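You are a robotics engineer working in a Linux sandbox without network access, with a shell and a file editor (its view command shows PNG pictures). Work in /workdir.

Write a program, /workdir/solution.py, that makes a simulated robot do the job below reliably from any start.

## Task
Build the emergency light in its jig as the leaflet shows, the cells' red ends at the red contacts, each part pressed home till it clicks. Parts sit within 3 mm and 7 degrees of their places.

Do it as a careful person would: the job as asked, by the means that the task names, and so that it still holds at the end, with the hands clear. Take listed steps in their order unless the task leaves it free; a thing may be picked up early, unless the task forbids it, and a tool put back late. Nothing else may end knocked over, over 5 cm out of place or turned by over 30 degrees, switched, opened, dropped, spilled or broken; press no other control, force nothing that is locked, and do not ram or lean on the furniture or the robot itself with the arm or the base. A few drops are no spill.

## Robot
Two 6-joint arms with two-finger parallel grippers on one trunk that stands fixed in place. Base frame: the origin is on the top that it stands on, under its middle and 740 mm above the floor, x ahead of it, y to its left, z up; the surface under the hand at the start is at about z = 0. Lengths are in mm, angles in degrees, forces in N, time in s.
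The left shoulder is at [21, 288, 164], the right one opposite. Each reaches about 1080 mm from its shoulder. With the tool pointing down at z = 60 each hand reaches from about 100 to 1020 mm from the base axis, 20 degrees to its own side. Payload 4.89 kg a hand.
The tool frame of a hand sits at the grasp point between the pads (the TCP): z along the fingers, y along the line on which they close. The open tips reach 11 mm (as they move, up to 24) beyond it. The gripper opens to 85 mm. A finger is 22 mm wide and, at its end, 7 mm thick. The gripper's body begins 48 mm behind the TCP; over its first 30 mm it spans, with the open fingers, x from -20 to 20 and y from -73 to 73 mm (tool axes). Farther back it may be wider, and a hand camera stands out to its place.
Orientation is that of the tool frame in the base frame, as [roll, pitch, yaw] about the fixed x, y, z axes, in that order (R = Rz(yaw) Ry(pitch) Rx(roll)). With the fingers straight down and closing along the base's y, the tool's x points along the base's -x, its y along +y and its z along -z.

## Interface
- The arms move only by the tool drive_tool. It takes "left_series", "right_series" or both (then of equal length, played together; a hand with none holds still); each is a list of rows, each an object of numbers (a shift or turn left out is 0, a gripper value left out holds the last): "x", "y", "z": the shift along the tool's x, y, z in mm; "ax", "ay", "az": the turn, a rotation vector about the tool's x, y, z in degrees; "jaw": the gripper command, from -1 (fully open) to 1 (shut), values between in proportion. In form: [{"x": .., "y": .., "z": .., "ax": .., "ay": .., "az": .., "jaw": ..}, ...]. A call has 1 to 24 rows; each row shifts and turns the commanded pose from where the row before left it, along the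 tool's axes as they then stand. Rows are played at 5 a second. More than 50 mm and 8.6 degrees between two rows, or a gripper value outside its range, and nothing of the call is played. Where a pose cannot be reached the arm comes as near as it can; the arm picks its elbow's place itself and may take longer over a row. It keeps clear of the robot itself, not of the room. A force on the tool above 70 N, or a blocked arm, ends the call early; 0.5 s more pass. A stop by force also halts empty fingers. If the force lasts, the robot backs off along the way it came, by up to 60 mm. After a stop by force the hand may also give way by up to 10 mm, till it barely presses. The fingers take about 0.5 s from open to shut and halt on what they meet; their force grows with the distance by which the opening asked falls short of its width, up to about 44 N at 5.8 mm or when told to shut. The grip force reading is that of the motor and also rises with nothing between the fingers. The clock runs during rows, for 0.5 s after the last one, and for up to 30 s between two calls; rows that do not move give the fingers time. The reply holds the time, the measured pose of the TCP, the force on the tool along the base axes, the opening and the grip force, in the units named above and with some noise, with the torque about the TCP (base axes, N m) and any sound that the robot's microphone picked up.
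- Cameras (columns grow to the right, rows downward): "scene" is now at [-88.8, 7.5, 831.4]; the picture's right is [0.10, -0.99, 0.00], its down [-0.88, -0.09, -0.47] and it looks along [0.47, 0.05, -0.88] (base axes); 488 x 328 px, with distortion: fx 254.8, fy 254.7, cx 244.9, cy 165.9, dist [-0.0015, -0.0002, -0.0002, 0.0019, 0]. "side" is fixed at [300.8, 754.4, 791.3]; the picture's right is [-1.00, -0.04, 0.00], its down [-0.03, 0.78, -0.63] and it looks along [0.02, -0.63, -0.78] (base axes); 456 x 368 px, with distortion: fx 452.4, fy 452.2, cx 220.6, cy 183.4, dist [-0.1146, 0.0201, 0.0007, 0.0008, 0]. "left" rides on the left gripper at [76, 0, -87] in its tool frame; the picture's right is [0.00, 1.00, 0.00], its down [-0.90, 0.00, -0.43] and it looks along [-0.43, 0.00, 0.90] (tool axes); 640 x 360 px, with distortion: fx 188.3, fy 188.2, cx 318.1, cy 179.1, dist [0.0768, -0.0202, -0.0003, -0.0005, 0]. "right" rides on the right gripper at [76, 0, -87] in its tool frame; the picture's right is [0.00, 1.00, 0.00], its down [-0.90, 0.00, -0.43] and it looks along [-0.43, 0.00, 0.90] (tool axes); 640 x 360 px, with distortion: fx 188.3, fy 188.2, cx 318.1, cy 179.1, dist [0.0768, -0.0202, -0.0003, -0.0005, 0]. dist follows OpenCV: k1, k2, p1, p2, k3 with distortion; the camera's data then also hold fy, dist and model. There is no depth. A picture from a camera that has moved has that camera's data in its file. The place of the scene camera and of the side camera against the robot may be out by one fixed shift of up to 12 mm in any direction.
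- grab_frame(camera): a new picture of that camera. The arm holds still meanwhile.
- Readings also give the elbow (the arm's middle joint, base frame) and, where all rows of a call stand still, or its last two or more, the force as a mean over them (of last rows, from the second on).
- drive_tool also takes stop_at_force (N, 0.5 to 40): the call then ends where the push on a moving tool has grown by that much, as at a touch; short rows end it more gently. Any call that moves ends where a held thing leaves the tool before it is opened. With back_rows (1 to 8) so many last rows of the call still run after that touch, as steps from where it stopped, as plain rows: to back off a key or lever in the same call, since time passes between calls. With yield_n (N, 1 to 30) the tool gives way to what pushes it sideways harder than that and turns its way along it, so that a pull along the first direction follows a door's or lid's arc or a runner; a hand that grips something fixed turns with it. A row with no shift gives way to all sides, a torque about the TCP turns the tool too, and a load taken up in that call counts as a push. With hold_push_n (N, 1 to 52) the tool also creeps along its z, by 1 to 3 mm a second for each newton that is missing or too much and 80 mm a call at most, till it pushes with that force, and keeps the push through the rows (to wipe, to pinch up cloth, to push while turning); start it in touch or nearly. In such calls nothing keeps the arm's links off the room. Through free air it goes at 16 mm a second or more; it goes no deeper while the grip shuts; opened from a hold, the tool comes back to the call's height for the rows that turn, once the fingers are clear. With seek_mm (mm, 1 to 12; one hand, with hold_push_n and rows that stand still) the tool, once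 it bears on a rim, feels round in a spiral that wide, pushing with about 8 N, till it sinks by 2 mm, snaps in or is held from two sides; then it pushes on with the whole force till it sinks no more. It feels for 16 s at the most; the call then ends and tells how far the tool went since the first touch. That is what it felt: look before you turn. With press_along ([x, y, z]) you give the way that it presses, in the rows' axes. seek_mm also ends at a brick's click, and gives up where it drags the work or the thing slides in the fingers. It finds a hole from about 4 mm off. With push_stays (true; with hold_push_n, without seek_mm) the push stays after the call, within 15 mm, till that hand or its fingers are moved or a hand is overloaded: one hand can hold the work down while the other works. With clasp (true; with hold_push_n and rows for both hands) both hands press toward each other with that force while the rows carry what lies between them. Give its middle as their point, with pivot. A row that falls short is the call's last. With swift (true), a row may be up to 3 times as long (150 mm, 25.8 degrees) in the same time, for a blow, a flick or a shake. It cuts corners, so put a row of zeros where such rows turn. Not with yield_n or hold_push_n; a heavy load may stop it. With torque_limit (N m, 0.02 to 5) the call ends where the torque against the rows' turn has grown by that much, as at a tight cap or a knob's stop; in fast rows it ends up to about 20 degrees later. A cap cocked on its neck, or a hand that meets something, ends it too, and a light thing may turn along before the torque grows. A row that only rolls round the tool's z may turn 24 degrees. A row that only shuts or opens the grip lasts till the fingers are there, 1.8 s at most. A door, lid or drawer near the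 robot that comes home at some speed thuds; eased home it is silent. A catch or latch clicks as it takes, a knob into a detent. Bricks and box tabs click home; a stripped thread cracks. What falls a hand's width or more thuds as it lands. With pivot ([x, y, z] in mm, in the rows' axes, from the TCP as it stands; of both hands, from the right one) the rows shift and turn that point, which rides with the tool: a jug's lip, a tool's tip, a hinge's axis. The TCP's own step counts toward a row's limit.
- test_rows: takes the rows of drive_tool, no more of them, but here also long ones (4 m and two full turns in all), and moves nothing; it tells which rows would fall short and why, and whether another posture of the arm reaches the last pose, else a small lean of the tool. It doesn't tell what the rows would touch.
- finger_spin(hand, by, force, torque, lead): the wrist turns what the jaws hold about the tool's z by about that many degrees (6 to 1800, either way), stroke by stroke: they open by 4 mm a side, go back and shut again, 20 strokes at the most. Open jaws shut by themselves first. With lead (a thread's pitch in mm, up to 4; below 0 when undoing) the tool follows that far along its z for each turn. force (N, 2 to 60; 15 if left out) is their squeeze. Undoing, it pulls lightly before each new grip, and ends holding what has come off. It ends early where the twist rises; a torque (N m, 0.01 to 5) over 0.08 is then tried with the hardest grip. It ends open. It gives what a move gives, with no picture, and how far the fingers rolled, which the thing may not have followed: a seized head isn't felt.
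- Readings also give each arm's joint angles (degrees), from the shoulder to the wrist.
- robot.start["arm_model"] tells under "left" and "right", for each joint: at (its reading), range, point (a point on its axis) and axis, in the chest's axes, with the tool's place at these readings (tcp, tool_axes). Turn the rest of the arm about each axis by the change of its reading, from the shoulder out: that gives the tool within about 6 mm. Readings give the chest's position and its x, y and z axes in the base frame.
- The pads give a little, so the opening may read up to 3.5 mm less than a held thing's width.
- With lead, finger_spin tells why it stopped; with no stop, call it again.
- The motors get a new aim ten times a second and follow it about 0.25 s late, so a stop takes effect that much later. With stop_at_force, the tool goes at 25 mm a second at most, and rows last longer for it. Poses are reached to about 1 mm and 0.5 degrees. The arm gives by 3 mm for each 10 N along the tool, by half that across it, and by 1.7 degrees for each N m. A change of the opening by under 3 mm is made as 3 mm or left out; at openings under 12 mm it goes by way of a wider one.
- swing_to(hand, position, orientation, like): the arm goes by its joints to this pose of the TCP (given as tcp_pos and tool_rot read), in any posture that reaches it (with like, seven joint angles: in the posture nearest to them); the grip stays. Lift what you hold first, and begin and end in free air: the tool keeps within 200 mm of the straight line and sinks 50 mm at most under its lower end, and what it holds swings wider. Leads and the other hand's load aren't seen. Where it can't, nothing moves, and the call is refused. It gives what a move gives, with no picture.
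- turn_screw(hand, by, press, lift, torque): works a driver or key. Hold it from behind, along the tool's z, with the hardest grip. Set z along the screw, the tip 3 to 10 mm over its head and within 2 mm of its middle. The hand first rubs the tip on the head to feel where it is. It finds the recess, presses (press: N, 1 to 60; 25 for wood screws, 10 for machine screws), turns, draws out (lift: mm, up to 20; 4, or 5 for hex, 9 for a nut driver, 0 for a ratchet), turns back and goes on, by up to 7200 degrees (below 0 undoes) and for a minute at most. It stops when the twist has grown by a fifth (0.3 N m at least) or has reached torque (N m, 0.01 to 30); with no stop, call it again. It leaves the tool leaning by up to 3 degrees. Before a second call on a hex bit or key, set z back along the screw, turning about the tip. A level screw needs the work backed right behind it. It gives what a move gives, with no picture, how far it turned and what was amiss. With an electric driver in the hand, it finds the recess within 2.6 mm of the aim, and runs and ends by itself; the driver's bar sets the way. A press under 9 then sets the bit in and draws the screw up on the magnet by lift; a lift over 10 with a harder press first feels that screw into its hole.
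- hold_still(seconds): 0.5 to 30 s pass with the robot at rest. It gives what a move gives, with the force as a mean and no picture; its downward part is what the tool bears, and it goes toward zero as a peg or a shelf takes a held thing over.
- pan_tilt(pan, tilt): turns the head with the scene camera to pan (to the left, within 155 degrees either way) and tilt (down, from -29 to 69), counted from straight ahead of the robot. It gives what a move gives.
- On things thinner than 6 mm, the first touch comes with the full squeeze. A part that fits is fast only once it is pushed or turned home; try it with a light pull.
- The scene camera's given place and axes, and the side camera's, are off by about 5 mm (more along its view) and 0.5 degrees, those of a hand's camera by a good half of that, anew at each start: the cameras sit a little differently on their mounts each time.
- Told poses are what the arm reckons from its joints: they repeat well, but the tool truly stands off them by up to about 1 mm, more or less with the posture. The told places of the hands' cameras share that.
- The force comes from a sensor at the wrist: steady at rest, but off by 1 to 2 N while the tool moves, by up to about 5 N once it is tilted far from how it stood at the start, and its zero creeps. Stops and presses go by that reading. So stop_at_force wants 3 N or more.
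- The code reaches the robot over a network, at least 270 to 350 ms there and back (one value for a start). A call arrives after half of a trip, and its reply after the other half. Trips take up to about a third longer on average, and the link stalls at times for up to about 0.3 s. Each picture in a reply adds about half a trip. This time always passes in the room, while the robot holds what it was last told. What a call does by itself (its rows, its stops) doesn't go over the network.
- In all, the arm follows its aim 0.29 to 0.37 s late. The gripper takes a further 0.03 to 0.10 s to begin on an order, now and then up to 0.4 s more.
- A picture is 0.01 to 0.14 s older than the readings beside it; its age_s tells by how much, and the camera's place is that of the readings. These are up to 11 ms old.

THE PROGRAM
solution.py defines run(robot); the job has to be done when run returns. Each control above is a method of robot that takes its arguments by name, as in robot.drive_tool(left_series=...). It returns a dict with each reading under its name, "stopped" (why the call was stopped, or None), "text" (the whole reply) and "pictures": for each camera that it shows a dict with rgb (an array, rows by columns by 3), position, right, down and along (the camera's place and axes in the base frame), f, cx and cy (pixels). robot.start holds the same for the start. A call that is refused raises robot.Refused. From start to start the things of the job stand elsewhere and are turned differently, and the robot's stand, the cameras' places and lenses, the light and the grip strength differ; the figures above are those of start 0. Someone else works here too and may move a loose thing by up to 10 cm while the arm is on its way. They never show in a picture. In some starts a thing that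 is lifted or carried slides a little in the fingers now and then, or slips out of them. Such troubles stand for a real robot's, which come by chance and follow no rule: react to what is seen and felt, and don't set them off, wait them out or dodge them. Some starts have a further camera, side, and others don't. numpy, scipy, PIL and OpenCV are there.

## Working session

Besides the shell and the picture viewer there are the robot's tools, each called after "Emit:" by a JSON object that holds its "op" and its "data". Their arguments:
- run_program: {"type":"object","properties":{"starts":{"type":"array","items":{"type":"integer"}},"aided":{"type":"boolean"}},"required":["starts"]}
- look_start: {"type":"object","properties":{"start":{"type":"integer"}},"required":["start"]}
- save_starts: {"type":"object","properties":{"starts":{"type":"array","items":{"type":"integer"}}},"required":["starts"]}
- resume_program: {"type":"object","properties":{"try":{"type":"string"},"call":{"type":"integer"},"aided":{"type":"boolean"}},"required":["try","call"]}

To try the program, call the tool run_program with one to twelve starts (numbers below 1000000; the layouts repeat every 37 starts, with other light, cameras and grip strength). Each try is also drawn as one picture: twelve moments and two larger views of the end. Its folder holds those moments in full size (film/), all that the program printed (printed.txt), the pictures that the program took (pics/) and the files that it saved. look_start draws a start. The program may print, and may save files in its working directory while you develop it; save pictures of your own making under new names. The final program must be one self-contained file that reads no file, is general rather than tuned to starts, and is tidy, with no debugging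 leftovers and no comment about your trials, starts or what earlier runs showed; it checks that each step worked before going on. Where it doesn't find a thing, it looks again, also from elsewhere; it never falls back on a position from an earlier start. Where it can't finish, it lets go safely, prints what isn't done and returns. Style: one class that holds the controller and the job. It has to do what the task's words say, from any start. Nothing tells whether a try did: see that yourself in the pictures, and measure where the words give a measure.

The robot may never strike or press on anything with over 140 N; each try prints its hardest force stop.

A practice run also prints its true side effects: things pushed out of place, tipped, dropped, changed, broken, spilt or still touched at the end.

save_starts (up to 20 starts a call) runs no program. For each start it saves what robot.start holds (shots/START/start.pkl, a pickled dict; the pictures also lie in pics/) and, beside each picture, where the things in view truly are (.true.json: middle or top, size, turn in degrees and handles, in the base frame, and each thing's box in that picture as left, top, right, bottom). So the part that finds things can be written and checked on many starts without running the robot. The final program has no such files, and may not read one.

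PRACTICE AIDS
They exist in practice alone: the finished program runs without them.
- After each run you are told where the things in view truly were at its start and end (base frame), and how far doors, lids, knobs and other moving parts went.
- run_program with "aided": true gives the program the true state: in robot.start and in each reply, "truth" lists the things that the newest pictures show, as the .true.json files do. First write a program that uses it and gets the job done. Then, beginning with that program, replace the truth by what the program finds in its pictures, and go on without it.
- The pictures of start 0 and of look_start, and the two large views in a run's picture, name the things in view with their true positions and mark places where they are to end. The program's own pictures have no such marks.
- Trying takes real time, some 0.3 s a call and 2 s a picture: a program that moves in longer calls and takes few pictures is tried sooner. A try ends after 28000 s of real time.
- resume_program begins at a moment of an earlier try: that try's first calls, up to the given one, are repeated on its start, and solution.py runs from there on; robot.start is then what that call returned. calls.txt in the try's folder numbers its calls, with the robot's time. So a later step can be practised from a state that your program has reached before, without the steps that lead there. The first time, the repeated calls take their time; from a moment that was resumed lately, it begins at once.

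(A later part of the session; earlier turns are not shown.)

```bash
cd /workdir/dev; cat src/d_find* src/e_plan*
```

```text
    # ---- Finding things ----

    def sharpness(self, view, points):
        """How well a picture shows points on the bench: pixels per mm, less at a slant, 0 where they are hidden."""
        eye = view.pose[:3, 3]
        shown = self.in_sight(view, points)
        for T, screen in ((self.housing, SHELL), (self.leaflet, LEAFLET)):
            if T is not None:
                shown[shown] = pierce(screen, apply(inv(T), eye), apply(inv(T), points[shown]))[:, 0] > 1
        return shown * view.f / np.maximum(self.project(view, points)[1], 20) * (eye[2] - points[..., 2]) / norm(points - eye, axis=-1)

    def chart(self, views, middle, half, step, height=10.):
        """The bench from above, from the best view of each place: how like each colour it looks there."""
        axes = [m + np.arange(-h, h + step / 2, step) for m, h in zip(middle, half)]
        places = np.dstack(np.meshgrid(*axes, [height], indexing='ij'))
        total, weight = 1e-20 * MAT, 1e-20
        for view in views:
            steepness = (view.pose[2, 3] - height) / norm(places - view.pose[:3, 3], axis=2)
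            share = (self.sharpness(view, places) * steepness)[..., None] ** 8
            total = total + share * cv2.remap(view.rgb, self.project(view, places)[0].astype(np.float32), None, cv2.INTER_LINEAR)
            weight = weight + share
        shades = np.where(weight > 1e-15, likeness(np.float32(total / weight)), np.float32(.25))
        return Record(views=views, places=places, step=step, likeness=shades * self.on_mat(places)[..., None])

    @staticmethod
    def claim(chart, T, size, margin=2.):
        """Takes the ground under a box out of a chart."""
        corners = apply(T, block(0, (0, 0, 0), np.add(size, 2 * margin))[1])[:, :2]
        cells = ((corners - chart.places[0, 0, :2]) / chart.step).round().astype(np.int32)[:, ::-1]
        mask = cv2.fillConvexPoly(np.zeros(chart.places.shape[:2], np.uint8), cv2.convexHull(cells), 1)
        chart.likeness[mask > 0] = 0

    @staticmethod
    def stencil(shape, rest, step):
        """Weights for each colour that reward the top view of a model and mark down its main colour round it."""
        radius = int(norm(apply(rest, shape.points)[:, :2], axis=1).max() / step) + 4
        ticks = np.arange(-2 * radius, 2 * radius + 1) * step / 2
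        ground = np.dstack(np.meshgrid(ticks, ticks, [0.], indexing='ij'))
        enter = np.array([pierce(shape, apply(inv(rest), UP * 1e5), apply(inv(rest), row)) for row in ground])
        covered, low = np.isfinite(enter.min(2)), np.isfinite(enter.min(2)) & (enter.min(2) > 1 - 45 / 1e5)
        colours = shape.colours[enter.argmin(2)]
        masks = {colour: low & (colours == colour) for colour in np.unique(colours[low])}
        shares = {colour: np.sqrt(mask.sum()) for colour, mask in masks.items()}
        weights = {colour: masks[colour] / (share * sum(shares.values())) for colour, share in shares.items()}
        gap = cv2.distanceTransform(np.uint8(~low), cv2.DIST_L2, 3)
        ring = ~covered & (gap > 1) & (gap < 6)
        main = max(shares, key=shares.get)
        weights[main] = weights[main] - .8 * ring / ring.sum()
        return radius, {colour: cv2.blur(np.float32(4 * w), (2, 2)) for colour, w in weights.items()}

    def matches(self, chart, shape, rest, span, count):
        """The poses at which a model that lies as `rest` says agrees best with a chart, with their scores and the search's step."""
        length = 2 * norm(apply(rest, shape.points)[:, :2], axis=1).max()
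        every = int(length / chart.step / 50) + 1
        step, places = chart.step * every, chart.places[every // 2::every, every // 2::every]
        radius, weights = self.stencil(shape, rest, step)
        maps = {c: cv2.blur(np.float32(chart.likeness[..., c]), (every, every))[every // 2::every, every // 2::every] for c in weights}
        yaws = np.linspace(0, span, int(np.radians(span) * length / step / 3) + 1, endpoint=False)
        scores = np.zeros((len(yaws), *places.shape[:2]), np.float32)
        for score, yaw in zip(scores, yaws):
            turn = cv2.getRotationMatrix2D((2 * radius, 2 * radius), yaw, .5) - [[0, 0, radius], [0, 0, radius]]
            for colour, weight in weights.items():
                score += cv2.filter2D(maps[colour], -1, cv2.warpAffine(weight, turn, (2 * radius + 1,) * 2), borderType=cv2.BORDER_CONSTANT)
        for _ in range(count):
            k, i, j = np.unravel_index(scores.argmax(), scores.shape)
            if scores[k, i, j] < .12:
                return
            yield float(scores[k, i, j]), pose(*places[i, j, :2], 0, yaws[k]) @ rest, step
            alike = abs((yaws - yaws[k] + span / 2) % max(span, 1) - span / 2) < 50
            scores[alike[:, None, None] & (norm(places - places[i, j], axis=2) < max(length / 3, 2.5 * step))] = 0

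    def agreement(self, views, shape, T):
        """How far the pictures show the colours of a model where it would lie at pose T."""
        middles = shape.middles[shape.solid]
        probes = np.vstack([middles + share * (shape.points - middles) for share in (.35, .6, .8)])[::1 + len(middles) // 200]
        seen = [np.zeros((0, 2))]
        for view in views:
            points = probes[self.in_sight(view, apply(T, probes))]
            if len(points):
                colours = shape.colours[pierce(shape, apply(inv(T), view.pose[:3, 3]), points).argmin(1)]
                rgb = cv2.remap(view.rgb, np.float32(self.project(view, apply(T, points))[0][None]), None, cv2.INTER_LINEAR)[0]
                seen.append(np.c_[colours, likeness(rgb)[np.arange(len(rgb)), colours]])
        colours, shades = np.vstack(seen).T
        weights = 1 / np.sqrt(np.bincount(colours.astype(int))[colours.astype(int)])
        return weights @ shades / (weights.sum() + 1e-6)

    def finds(self, chart, shape, rests, span, count):
        """Fits of a model to the pictures of a chart, begun at its best matches there; the most convincing first."""
        fits = []
        for score, T, step in itertools.chain(*(self.matches(chart, shape, rest, span, count) for rest in rests)):
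            probes = apply(T, shape.points[::len(shape.points) // 12]) * (1, 1, 0) + UP * 26
            worth = [np.median(self.sharpness(view, probes)) for view in chart.views]
            views = [chart.views[i] for i in np.argsort(worth)[-3:] if worth[i] > .65 * max(worth)]
            reach = np.geomspace(max(4., 1.2 * step * max(worth)), 1.5, 5)
            fit = self.fit(views, shape, T, (6, 6, .01, .01, .01, 10 if span else .01), reach)
            fit.score, fit.agreement = score, self.agreement(views, shape, fit.pose)
            fits.append(fit)
        return sorted((fit for fit in fits if fit.support > .35 and fit.score + fit.support > .7), key=lambda fit: -fit.score - fit.support)

    def pick_out(self, chart, name, count):
        """Finds up to so many loose things of a kind in a chart, and takes them out of it."""
        kind, found = KINDS[name], []
        span = 0 if kind.turns == ROUND else 180 if len(kind.turns) * len(kind.rests) == 2 else 360
        for fit in self.finds(chart, kind.shape, kind.rests[:1], span, 3 * count + 2):
            spots = self.outline(kind, fit.pose)
            if len(found) < count and all(self.box_gaps(spots, (inv([other.pose]), kind.size / 2)).min() > -3 for other in found):
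                found.append(fit)
                self.claim(chart, fit.pose, kind.size)
        return found

    def bench_chart(self, views, step=2.5):
        middle, half = ((380, 0), (280, 510)) if self.housing is None else (self.housing[:2, 3] + (-20, 10), (385, 595))
        return self.cleared(self.chart(views, middle, half, step))

    def cleared(self, chart):
        """A chart without the ground that the jig and the leaflet take up."""
        for T, boxes in ((self.housing, JIG_BOXES + HOUSING_BOXES), (self.leaflet, [(pose(), (192, 420, 1))])):
            for box, size in boxes if T is not None else ():
                self.claim(chart, T @ box, size)
        return chart

    # ---- Choosing grasps ----

    @staticmethod
    def outline(kind, T):
        """Small spheres over the faces of a part at pose T."""
        axes = [np.linspace(2 - s / 2, s / 2 - 2, int(min(s / 14 + 2, 14))) for s in kind.size[:2]]
        points = np.array(list(itertools.product(*axes, (2 - kind.size[2] / 2, kind.size[2] / 2 - 2))))
        return np.c_[apply(T, points), np.full(len(points), 2.)]

    @staticmethod
    def standoff(T):
        """The pose from which the camera sees what the fingers will take at T."""
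        return shifted(T @ pose(z=-34), UP * 8)

    @staticmethod
    def awkwardness(posture, body_gap):
        radius, roll = posture[1], abs(posture[5])
        return 4 * max(0., 26 - body_gap) + abs(radius - 420) / 15 + max(0., 240 - radius) + roll / 25 + max(0., roll - 155)

    def strain(self, hand, T, opening, boxes):
        """How awkward it is to bring the fingers to T and lift them again; None if they cannot."""
        poses = [T, self.line(T, self.standoff(T), 22.)[1], self.standoff(T), shifted(T, UP * 10)]
        postures = np.array([self.posture(hand, P) for P in poses])
        if not self.links(hand, postures)[2].all():
            return None
        room, body = self.clearance(hand, postures, opening, boxes, other=PARK[OTHER[hand]])
        if room.min() < 0 or body.min() < 0:
            return None
        return self.awkwardness(postures[0], body.min())

    def take_cost(self, hand, T, width, boxes):
        """The strain of a grasp at T and the widest opening that has room there, or None."""
        for spare, penalty in ((12, 0), (7, 12)):
            cost = self.strain(hand, T, width + spare, boxes)
            if cost is not None:
                return cost + penalty, width + spare

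    def beside(self, thing):
        """The obstacles to a grasp of this thing: all but itself and the rest that a cell may lie on."""
        under = [t for t in self.things if t.name == 'rest' and thing.name == 'cell' and thing.pose[2, 3] > 10]
        return self.obstacles([thing, *under])

    def seatings(self, name, seat):
        """For each hand and each of the two fitting grasps, the easiest way to hold a part in its seat."""
        kind, ways = KINDS[name], {}
        boxes = self.obstacles([t for t in self.things if t.seated], housing=False)
        for hand, flip, turn in itertools.product(HANDS, (0, 180), (0, 180)[:len(kind.turns)]):
            target = seat @ pose(yaw=turn)
            cost = self.strain(hand, self.housing @ target @ pose(yaw=flip) @ kind.grip, kind.width + 8, boxes)
            if cost is not None and cost < ways.get((hand, flip), (np.inf,))[0]:
                ways[hand, flip] = cost, target
        return ways

    def fittings(self, name, at, boxes, seatings):
        """Plans that take a part from the pose `at` straight into its seat, easiest first."""
        kind, plans = KINDS[name], []
        for (hand, flip), (cost, target) in seatings.items():
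            grip = pose(yaw=flip) @ kind.grip
            for turn in (t for t in kind.turns if t < 180):
                T = at @ pose(yaw=turn) @ grip
                take = self.take_cost(hand, T, kind.width, boxes) if T[2, 2] < -.4 else None
                if take:
                    plans.append(Record(hand=hand, turn=turn, grip=grip, width=kind.width, opening=take[1], target=target,
                                        final=True, cost=cost + take[0], key=(hand, flip, turn)))
        return sorted(plans, key=lambda plan: plan.cost)

    def holds(self, thing):
        """Grasps that can lift a thing from where it lies, easiest first."""
        kind, boxes, holds = KINDS[thing.name], self.beside(thing), []
        middle, size = apply(thing.pose, kind.handle[0]), kind.handle[1]
        axes = thing.pose[:3, :3].T
        bottom = middle[2] - size[np.argmax(abs(axes[:, 2]))] / 2
        level = [i for i in range(3) if abs(axes[i, 2]) < .3]
        for i, j in itertools.permutations(level, 2):
            spins = kind.turns if len(kind.turns) > 2 and 2 not in level else (0, 180)
            slides = [s for s in (0, 40, -40, 80, -80, 115, -115) if s == 0 or abs(s) < size[j] / 2 - 20]
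            if size[i] > 60 or i not in kind.across or (len(spins) > 2 and i > j):
                continue
            for hand, spin, slide, tilt in itertools.product(HANDS, spins, slides, (0, 20, -20, 38, -38, 55)):
                yaw, lean = np.degrees(np.arctan2(axes[i, 1], axes[i, 0])) - 90 + spin, 11 * np.sin(np.radians(tilt))
                tips = np.r_[(middle + axes[j] * slide)[:2], bottom + 1.8 + abs(lean)] + pose(yaw=yaw)[:3, 0] * -lean
                T = grasp(tips, yaw, size[i], tilt)
                take = self.take_cost(hand, T, size[i], boxes)
                if take:
                    holds.append(Record(hand=hand, turn=0, grip=inv(thing.pose) @ T, width=size[i], opening=take[1], final=False,
                                        cost=take[0] + abs(tilt) / 3 + abs(slide) / 4, key=(hand, i, spin, slide, tilt)))
        return sorted(holds, key=lambda hold: hold.cost)

    def free_spots(self, thing):
        """Clear places on the bench to put a thing down, the handiest first."""
        spots = np.array([(x, y, 6, 0) for x in range(170, 600, 30) for y in range(-450, 481, 30)], float)
        room = self.box_gaps(spots, self.obstacles([thing]))[:, :-1].min(1)
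        size = np.sort(KINDS[thing.name].size)
        cost = (norm(spots[:, :2] - thing.pose[:2, 3], axis=1) + norm(spots[:, :2] - self.housing[:2, 3], axis=1)
                - 5 * np.minimum(room, 75))
        return [spots[i, :2] for i in np.argsort(cost) if room[i] > size[1] / 2 + 22
                and all(norm(spots[i, :2] - self.base[hand][:2]) > 250 for hand in HANDS)]

    def transfers(self, thing, seatings):
        """Plans that put a part down in the clear, turned so that a fitting grasp is easy."""
        kind, boxes, holds = KINDS[thing.name], self.obstacles([thing]), self.holds(thing)
        for spot in self.free_spots(thing)[:120:2] if holds else ():
            plans = []
            for yaw in range(0, 360, 30):
                target = pose(*spot, 0, yaw) @ kind.rests[0]
                if self.box_gaps(self.outline(kind, target), boxes)[:, :-1].min() < 15:
                    continue
                onward = self.fittings(thing.name, target, boxes, seatings)[:1]
                easy = onward and onward[0].cost < 36 and onward[0].opening > kind.width + 8
                for hold in [hold for hold in holds if hold.key not in thing.failed][:8] if easy else ():
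                    cost = self.strain(hold.hand, target @ hold.grip, hold.opening, boxes)
                    if cost is not None and cost < 50:
                        cost += hold.cost + onward[0].cost + 10 * (hold.hand != onward[0].hand)
                        plans.append(Record(**{**vars(hold), 'target': target, 'cost': cost}))
            yield from sorted(plans, key=lambda plan: plan.cost)

    def plans(self, thing, seat):
        """The ways to get a part on toward its seat that have not failed yet, in the order of preference."""
        seatings = self.seatings(thing.name, seat)
        direct = self.fittings(thing.name, thing.pose, self.beside(thing), seatings)
        easy, hard = [p for p in direct if p.cost < 60], [p for p in direct if p.cost >= 60]
        for plan in itertools.chain(easy, self.transfers(thing, seatings), hard):
            if plan.key not in thing.failed:
                yield plan
```

```bash
cd /workdir/dev; cat src/e_watch* src/f_job*
```

```text
    # ---- Keeping track of the bench ----

    def viewpoints(self, point, distance):
        """Hands and tool poses from which a hand camera sees a point from that far, easiest first."""
        boxes, found = self.obstacles(floor=HEADROOM), []
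        turns = [pose(yaw=yaw, pitch=tilt) @ DOWN for yaw in range(-150, 181, 30) for tilt in (-12, 5, 20, 35, 50)]
        poses = [shifted(T, point - T[:3, :3] @ (LENS + SIGHT * distance)) for T in turns]
        sights = np.array([np.linspace(point + UP * 10, apply(T, LENS), 12) for T in poses])
        for hand in HANDS:
            postures = np.array([self.posture(hand, T) for T in poses])
            room, body = self.clearance(hand, postures, 85., boxes, other=PARK[OTHER[hand]])
            screens = np.concatenate([self.links(hand, postures)[1][:, :28], np.tile(MAST, (len(poses), 1, 1))], 1)
            open_sight = (norm(sights[:, :, None] - screens[:, None, :, :3], axis=3) - screens[:, None, :, 3]).min((1, 2))
            far_side = max(0., SIDE[hand] * point[1])
            found += [(self.awkwardness(posture, gap) + abs(posture[5]) / 10 + 200 * (1 + T[2, :3] @ SIGHT) + far_side / 5
                       + 5 * max(0., 20 - sight), hand, T)
                      for T, posture, free, gap, sight in zip(poses, postures, room, body, open_sight) if free > 3 and gap > 5 and sight > 0]
        return [way[1:] for way in sorted(found, key=lambda way: way[0])]

    def aim(self, point, distance):
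        """Brings a hand's camera to look at a point from about that far, and returns its picture if it can get there."""
        for farther in (0, 60, 150):
            for hand, T in self.viewpoints(np.array(point, float), distance + farther)[:6]:
                self.park(OTHER[hand])
                if self.travel(hand, T, 85.):
                    return self.look(hand)

    def close_views(self, T, length):
        """Close pictures of a thing at pose T: one from over its middle or, if it is long, one of each end."""
        spots = [(0, share * length, 0) for share in ((-.38, .38) if length > 200 else (0,))]
        spots = sorted(apply(T, spots), key=lambda spot: min(norm(spot - self.tcp(hand)[:3, 3]) for hand in HANDS))
        return list(filter(None, (self.aim(spot, 160.) for spot in spots)))

    def overview(self):
        """Looks over the bench from high up, finds the jig and the leaflet, and returns the pictures."""
        for hand in HANDS:
            self.park(hand)
            self.grip(hand, 85.)
        views = [self.look(hand) for hand in HANDS]
        self.leaflet = None
        for point in ((330, 0, 0), (450, 200, 0), (450, -200, 0), None):
            if self.housing is None:
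                for fit in self.finds(self.bench_chart(views), self.assembly, [pose()], 360, 4)[:1]:
                    self.housing = fit.pose
            fits = [fit for fit in self.finds(self.bench_chart(views), LEAFLET, [pose()], 360, 4) if fit.pose[0, 0] > .5]
            if self.housing is not None and fits:
                self.leaflet = fits[0].pose
                return views
            if point:
                views += filter(None, [self.aim(point, 420)])
        raise self.Setback(f'the {"housing" if self.housing is None else "leaflet"} is not to be seen')

    def check_leaflet(self):
        """Makes sure with a parked hand's camera that the leaflet still stands where the arms expect it."""
        for hand in [hand for hand in HANDS if self.parked(hand)]:
            fit = self.fit([self.look(hand)], LEAFLET, self.leaflet, (4, 4, .01, .01, .01, 1))
            if fit.expected > 100 and fit.support > .4 and norm(fit.pose[:3, 3] - self.leaflet[:3, 3]) < 8:
                return
        self.overview()

    def look_round(self, views, need, distance):
        """Adds pictures to a list till they show all the open bench at least that sharply."""
        spots = self.housing[:3, 3] + [(x, y, 10) for x in range(-340, 320, 30) for y in range(-570, 571, 30)]
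        bases = [self.base[hand] for hand in HANDS] + [np.zeros(3)]
        inside = self.box_gaps(np.c_[spots, 0 * spots[:, 0]], self.obstacles(self.things)).min(1) < 5
        spots = spots[~inside & (np.min([norm(spots[:, :2] - base[:2], axis=1) for base in bases], axis=0) > 85) & (spots[:, 0] > -20)]
        for view in views:
            spots = spots[self.sharpness(view, spots) < need]
        while len(spots) > 8:
            near = norm(spots[:, None] - spots, axis=2) < distance / 2.5
            point = spots[near[near.sum(1).argmax()]].mean(0)
            view = self.aim(point, distance)
            spots = spots[(norm(spots - point, axis=1) > distance / 4 + norm(spots - point, axis=1).min())]
            if view:
                views.append(view)
                spots = spots[self.sharpness(view, spots) < need]

    def take_stock(self, views):
        """Finds all loose things anew in the pictures, and tells whether each of them was seen for sure."""
        chart, before, sure = self.bench_chart(views), self.things, True
        self.things = [thing for thing in before if thing.seated]
        for name, kind in KINDS.items():
            wanted = kind.count - sum(thing.name == name for thing in self.things)
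            fits = self.pick_out(chart, name, wanted) if wanted else []
            sure &= sum(fit.score + fit.support > .9 for fit in fits) == wanted
            for fit in fits:
                same = [old for old in before if old.name == name and norm(old.pose[:2, 3] - fit.pose[:2, 3]) < 6]
                self.things.append(same[0] if same else Record(name=name, pose=fit.pose, seated=False, failed=set(), attempts=0))
        for thing in self.things:
            self.settle(thing, thing.pose)
        return sure

    def survey(self, closely):
        """Looks over the bench, more closely each time, till all that lies on it has been found."""
        views = self.overview()
        ends = self.close_views(self.housing @ pose(z=24), 320)
        self.sight_housing(ends, pose(z=12), (3, 3, 1, .2, .2, 1))
        views += ends
        for need, distance in ((.25, 300), (.45, 220)):
            self.look_round(views, need, distance)
            if self.take_stock(views) and not closely:
                break
        self.surveyed = True

    def settle(self, thing, T):
        """Notes where a thing was seen, turned as nearly as it was known before; a cell may lie on the rest."""
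        kind = KINDS[thing.name]
        thing.pose = max((T @ pose(yaw=turn) for turn in kind.turns), key=lambda P: np.trace(P[:3, :3].T @ thing.pose[:3, :3]))
        if thing.name == 'cell' and not thing.seated:
            rests = [apply(inv(rest.pose), T[:3, 3]) for rest in self.things if rest.name == 'rest']
            thing.pose[2, 3] = 13. if any((abs(at) < KINDS['rest'].size / 2)[:2].all() for at in rests) else 7.

    def choose(self, name, place):
        """The loose part of a kind to try next."""
        things = [thing for thing in self.things if thing.name == name and not thing.seated]
        if not things:
            raise self.Setback(f'no {name} is to be seen')
        return min(things, key=lambda thing: (thing.attempts, norm(thing.pose[:3, 3] - place)))

    def refit(self, views, thing):
        """Fits a thing that lies on the bench to pictures; False if it is not where it was."""
        kind = KINDS[thing.name]
        fit = self.fit(views, kind.shape, thing.pose, (3, 3, .01, .01, .01, .01 if kind.turns == ROUND else 4))
        if fit.support < .42 or fit.expected < 20:
            return False
        self.settle(thing, fit.pose)
        return True

    def inspect(self, thing):
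        """Looks closely at a part, to see just how it and its neighbours lie."""
        kind = KINDS[thing.name]
        views = thing.views = self.close_views(thing.pose, kind.size[1])
        if not views:
            return
        chart = self.cleared(self.chart(views, thing.pose[:2, 3], [norm(kind.size) / 2 + 25] * 2, max(1., kind.size.max() / 100)))
        for other in [t for t in self.things if t is not thing and not t.seated]:
            probes = self.outline(KINDS[other.name], other.pose)[:, :3] + UP * 12
            self.refit([view for view in views if self.sharpness(view, probes).min() > .7], other)
            if other.name == thing.name:
                self.claim(chart, other.pose, kind.size, -2.)
        fits = self.pick_out(chart, thing.name, 1)
        if not fits:
            raise self.Setback(f'the {thing.name} is not where it was')
        self.settle(thing, fits[0].pose)
        self.refit(views, thing)
        if thing.name == 'grommet':
            self.find_top(thing, [views[0], self.look(views[0].hand)])

    def find_top(self, grommet, views):
        """Tells the top of a lying grommet from its other sides by the pale boss, which sits off the middle of its face."""
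        def paleness(T):
            spots = apply(T, np.c_[radii * np.cos(angles), np.full(len(radii), 6.8 * np.sign(T[2, 1])), 1.4 + radii * np.sin(angles)])
            shades = [cv2.remap(view.rgb[..., 0], self.project(view, spots)[0].astype(np.float32)[None], None, cv2.INTER_LINEAR)[0] for view in views]
            return np.mean(shades, axis=0) @ np.sign(5.3 - radii)

        radii, angles = np.repeat([3.9, 4.6, 6., 6.7], 36), np.radians(np.arange(144) * 10)
        grommet.pose = max((grommet.pose @ pose(pitch=turn) for turn in (0, 90, 180, 270)), key=paleness)
        self.refit(views[:1], grommet)

    def locate(self, thing, hand):
        """Takes a last look at a part that the fingers are about to take."""
        view, before = self.look(hand), thing.pose
        if not self.refit([view], thing) or norm(thing.pose[:3, 3] - before[:3, 3]) > 7:
            raise self.Setback(f'the {thing.name} has moved')
        thing.pose = before
        self.refit([view, *thing.views], thing)

    def sight_load(self, seat=None):
        """Sees how the held part lies in the fingers and, over a seat, just where that seat is."""
        load = self.load
        view, kind = self.look(load.hand), KINDS[load.thing.name]
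        T = view.tool @ load.held
        frame = shifted(view.tool, T[:3, 3] - view.tool[:3, 3])
        firm = self.fit([view], kind.shape, T, (1.2, .3, .4, .1, .7, .2) if kind.size[1] < 200 else (.01, .3, .01, .01, .01, .1), frame=frame)
        slid = self.fit([view], kind.shape, T, (4, .3, 4, .2, 6, .3), (9, 7, 5, 3, 2, 1.5, 1.5), frame)
        fit = slid if slid.support > firm.support + .2 else firm
        if fit.support > .4:
            load.held = inv(view.tool) @ fit.pose
        if seat is not None:
            for _, corners in kind.shape.solids:
                self.blank(view, apply(view.tool @ load.held, corners + 1.5 * np.sign(corners - corners.mean(0))))
            self.sight_housing([view], seat)

    def sight_housing(self, views, seat, spread=(.7, .7, .7, .2, .2, .2)):
        """Corrects the housing's place so that a seat in it is where pictures show it."""
        fit = self.fit(views, self.assembly, self.housing, spread, (4, 3, 2, 1.5, 1.5), self.housing @ seat)
        if fit.support > .35 and fit.expected > 150:
            turned = pose(yaw=np.degrees(np.arctan2(fit.pose[1, 0], fit.pose[0, 0])))
            self.housing = shifted(turned, ((fit.pose - turned) @ seat)[:3, 3] * (1, 1, 0))

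    def confirm(self, thing, seat, hand):
        """Whether a picture shows a part in its seat."""
        return self.fit([self.look(hand)], KINDS[thing.name].shape, self.housing @ seat, (1, 1, .5, .2, .2, .5), (3, 2, 1.5)).support > .3
    # ---- Handling the parts ----

    def take(self, thing, plan):
        """Looks at a part from just short of the grasp, takes it and lifts it. False if the arm cannot get there."""
        hand, grip = plan.hand, pose(yaw=plan.turn) @ plan.grip
        self.park(OTHER[hand])
        if not self.travel(hand, self.standoff(thing.pose @ grip), plan.opening, [thing.pose @ grip]):
            return False
        self.locate(thing, hand)
        self.seize(thing, hand, thing.pose @ grip, inv(plan.grip), plan.width, plan.opening)
        return True

    def seize(self, thing, hand, T, held, width, opening):
        """Closes the fingers on a part at tool pose T, where it lies in the hand as `held` says, and lifts it."""
        if not (self.move(hand, T @ pose(z=-16), 12.) and self.move(hand, T, 4., stop_at_force=6.)):
            raise self.Setback(f'the fingers met something beside the {thing.name}')
        miss = (inv(T) @ self.tcp(hand))[:3, 3]
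        if not -4.5 < self.grip(hand, 0) - width < 2.5:
            self.grip(hand, opening)
            raise self.Setback(f'the fingers did not close on the {thing.name}')
        held = pose(x=-miss[0], z=-miss[2]) @ held
        self.load = Record(hand=hand, thing=thing, held=held, width=self.width(hand), spheres=self.outline(KINDS[thing.name], held))
        T = self.tcp(hand)
        lift = [T, shifted(T, UP * 10), shifted(T, UP * 28)]
        if not self.in_reach(hand, lift):
            lift[2] = self.standoff(T)
        self.drive(hand, self.rows(lift[:1] + self.line(*lift[1:], 10.)) + [STILL])
        self.check_hold()

    def check_hold(self):
        load = self.load
        load.thing.pose = self.tcp(load.hand) @ load.held
        if self.width(load.hand) < load.width - 5:
            self.load = None
            raise self.Setback(f'the {load.thing.name} has slipped out of the fingers')

    def lower(self, hand, T):
        """Lines the hand up over pose T and lowers it till it touches; tells how far over T it has stopped."""
        self.move(hand, shifted(T, UP * (self.tcp(hand)[2, 3] - T[2, 3])))
        self.move(hand, shifted(T, UP * -4), 4., stop_at_force=4.)
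        return self.tcp(hand)[2, 3] - T[2, 3]

    def seek(self, hand):
        """Feels round with a light downward push till the held part sinks in."""
        self.drive(hand, [STILL], hold_push_n=10., seek_mm=4., press_along=[-float(v) for v in self.tcp(hand)[2, :3]])

    def bear_down(self, hand, limit):
        """Pushes straight down, harder step by step, till the part clicks or the force nears the limit, then eases off."""
        start, rest, depth = self.tcp(hand), self.reading[hand + '_force'][2], 0.
        while not self.clicked and depth < 24:
            step = min(6., (limit - self.reading[hand + '_force'][2] + rest) / STIFFNESS)
            if step < 1.2:
                break
            depth += step
            if not self.drive(hand, self.rows(self.line(start, shifted(start, UP * -step), 3.)) + [STILL]):
                return
        sunk = start[2, 3] - self.tcp(hand)[2, 3]
        if depth - sunk > 1.5:
            self.drive(hand, self.rows([start, shifted(start, UP * (depth - sunk - 1))]))

    def release(self, spare=6.):
        load, self.load = self.load, None
        load.thing.pose, load.thing.failed = self.tcp(load.hand) @ load.held, set()
        self.grip(load.hand, load.width + spare)
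        self.back_off(load.hand)

    def back_off(self, hand):
        T = self.tcp(hand)
        self.drive(hand, self.rows(self.line(T, T @ pose(z=-12), 12.) + self.line(T @ pose(z=-12), self.standoff(T), 14.)[1:]) + [STILL])

    def carry(self, target, height):
        """Carries the held part to a height over a pose, and sees how it lies in the fingers there."""
        hand, T = self.load.hand, target @ inv(self.load.held)
        arrived = self.travel(hand, shifted(T, UP * height), then=[T])
        self.check_hold()
        return arrived

    def put_down(self, target):
        """Sets the held part down on the bench. False if the arm cannot get there."""
        hand, thing = self.load.hand, self.load.thing
        if not self.carry(target, 30):
            return False
        self.sight_load()
        gap = self.lower(hand, target @ inv(self.load.held))
        self.check_hold()
        if gap > 6:
            self.move(hand, shifted(self.tcp(hand), UP * 25))
            return False
        self.release(9.)
        thing.pose = shifted(thing.pose, UP * (target[2, 3] - thing.pose[2, 3]))
        return True

    def set_aside(self):
        """Puts the held part down on the nearest free spot that the arm can reach."""
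        load = self.load
        kind, boxes = KINDS[load.thing.name], self.obstacles([load.thing])
        for spot, rest in itertools.product(self.free_spots(load.thing)[:60:3], kind.rests):
            targets = [pose(*spot, 0, yaw) @ rest for yaw in range(0, 360, 30)]
            costs = [(self.strain(load.hand, T @ inv(load.held), load.width + 9, boxes), T) for T in targets
                     if self.box_gaps(self.outline(kind, T), boxes)[:, :-1].min() > 12]
            costs = [(cost, T) for cost, T in costs if cost is not None]
            if costs and self.put_down(min(costs, key=lambda way: way[0])[1]):
                return
        raise self.Setback(f'there is no place to put the {load.thing.name} down')

    def fit_in(self, seat):
        """Brings the held part into the guides of its seat, pushes it as far as the fingers may and lets go."""
        hand, thing = self.load.hand, self.load.thing
        kind = KINDS[thing.name]
        if not self.carry(self.housing @ seat, kind.hover):
            raise self.Setback(f'the {hand} hand finds no way to the seat of the {thing.name}')
        for _ in range(2):
            self.sight_load(seat)
            home = self.housing @ seat @ inv(self.load.held)
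            self.clicked = False
            self.lower(hand, home)
            for feel in range(4):
                if feel:
                    self.seek(hand)
                self.check_hold()
                if kind.force and not self.clicked and self.tcp(hand)[2, 3] - home[2, 3] < kind.mouth:
                    self.bear_down(hand, kind.force)
                if self.clicked or self.tcp(hand)[2, 3] - home[2, 3] < kind.caught:
                    thing.hold = Record(hand=hand, held=self.load.held, width=self.load.width)
                    return self.release()
            self.move(hand, shifted(self.tcp(hand), UP * (home[2, 3] + kind.hover - self.tcp(hand)[2, 3])), 8.)
        raise self.Setback(f'the {thing.name} does not enter its seat')

    def press(self, thing, seat):
        """Presses a part home with the shut fingertips, and tells how far it then stands over its seat."""
        kind, gaps = KINDS[thing.name], []
        boxes = self.obstacles([t for t in self.things if t.seated or t is thing], housing=False)
        for point in kind.push:
            ways = [(hand, grasp(apply(self.housing @ seat, point), yaw, 0)) for hand in HANDS for yaw in (0, 180)]
            ways = [(self.strain(hand, T, 0, boxes), hand, T) for hand, T in ways]
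            ways = [(cost + 30 * (hand != thing.hold.hand), hand, T) for cost, hand, T in ways if cost is not None]
            for _, hand, T in sorted(ways, key=lambda way: way[0]):
                self.park(OTHER[hand])
                if self.travel(hand, shifted(T, UP * 32), 0., [T]):
                    break
            else:
                raise self.Setback(f'no hand can press the {thing.name}')
            if -3.5 < self.lower(hand, T) < kind.caught + 1:
                self.bear_down(hand, 56. if kind.clicks else 20.)
            gaps.append(self.tcp(hand)[2, 3] - T[2, 3])
            self.back_off(hand)
        return hand, max(gaps, key=abs)

    def take_out(self, thing, at):
        """Lifts a part that would not go home out of its guides, as it was brought in, and sets it aside."""
        hold = thing.hold
        T = at @ inv(hold.held)
        self.park(OTHER[hold.hand])
        if self.travel(hold.hand, self.standoff(T), hold.width + 7, [T]):
            self.seize(thing, hold.hand, T, hold.held, hold.width, hold.width + 7)
            self.set_aside()

    # ---- The job ----

    def bring(self, thing, seat):
        """Gets a part into the guides of its seat, by way of free spots where need be, and returns its pose there."""
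        for _ in range(5):
            self.inspect(thing)
            for plan in itertools.islice(self.plans(thing, seat), 16):
                thing.failed.add(plan.key)
                if self.take(thing, plan):
                    break
            else:
                thing.failed.clear()
                raise self.Setback(f'no hand can take the {thing.name}')
            if plan.final:
                self.fit_in(plan.target)
                return plan.target
            if not self.put_down(plan.target):
                self.set_aside()
        raise self.Setback(f'the {thing.name} does not come to lie as needed')

    def install(self, thing, seat):
        """Fits one part and makes sure that it is home."""
        kind = KINDS[thing.name]
        seat = self.bring(thing, seat)
        hand, home = thing.hold.hand, self.clicked
        if not home:
            hand, gap = self.press(thing, seat)
            home = self.clicked or abs(gap) < (.8 if kind.clicks else 2.)
            if not home and -2 < gap < kind.mouth:
                self.take_out(thing, shifted(self.housing @ seat, UP * gap))
        if not (self.clicked or home and self.confirm(thing, seat, hand)):
            raise self.Setback(f'the {thing.name} is not home')
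        thing.pose, thing.seated = self.housing @ seat, True
        self.assembly = model(self.assembly.solids + placed(seat, kind.shape.solids), 2.5)

    def recover(self):
        """Frees the hands after a setback and gets them off the bench."""
        if self.load and self.width(self.load.hand) < self.load.width - 5:
            self.load.thing.pose = self.tcp(self.load.hand) @ self.load.held
            self.load = None
        for hand in HANDS:
            if self.tcp(hand)[2, 3] < 62:
                if self.load:
                    self.move(hand, shifted(self.tcp(hand), UP * 25), 10.)
                else:
                    self.back_off(hand)
        if self.load:
            self.set_aside()

    def step(self, name, seat):
        """Carries out one step of the leaflet, with new attempts after setbacks."""
        for attempt in range(ATTEMPTS):
            try:
                self.recover()
                if self.surveyed:
                    self.check_leaflet()
                else:
                    self.survey(closely=attempt > 1)
                thing = self.choose(name, apply(self.housing, seat[:3, 3]))
                thing.attempts += 1
                return self.install(thing, seat)
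            except self.Setback as setback:
                print(f'Trying again: {setback}.')
                self.surveyed = False
        raise self.Setback(f'the {name} could not be fitted')

    def retire(self):
        """Leaves the hands empty and clear of the work."""
        for action in (self.recover, *(lambda hand=hand: self.park(hand) for hand in HANDS)):
            try:
                action()
            except (self.Setback, self.robot.Refused) as trouble:
                print(f'While clearing the hands: {trouble}.')

    def run(self):
        left = list(STEPS)
        try:
            while left:
                self.step(left[0][0], pose(*left[0][1]))
                left.pop(0)
            print('The emergency light is built.')
        except (self.Setback, self.robot.Refused) as trouble:
            print(f'Stopped: {trouble}. Not fitted: {", ".join(name for name, _ in left)}.')
        self.retire()
```

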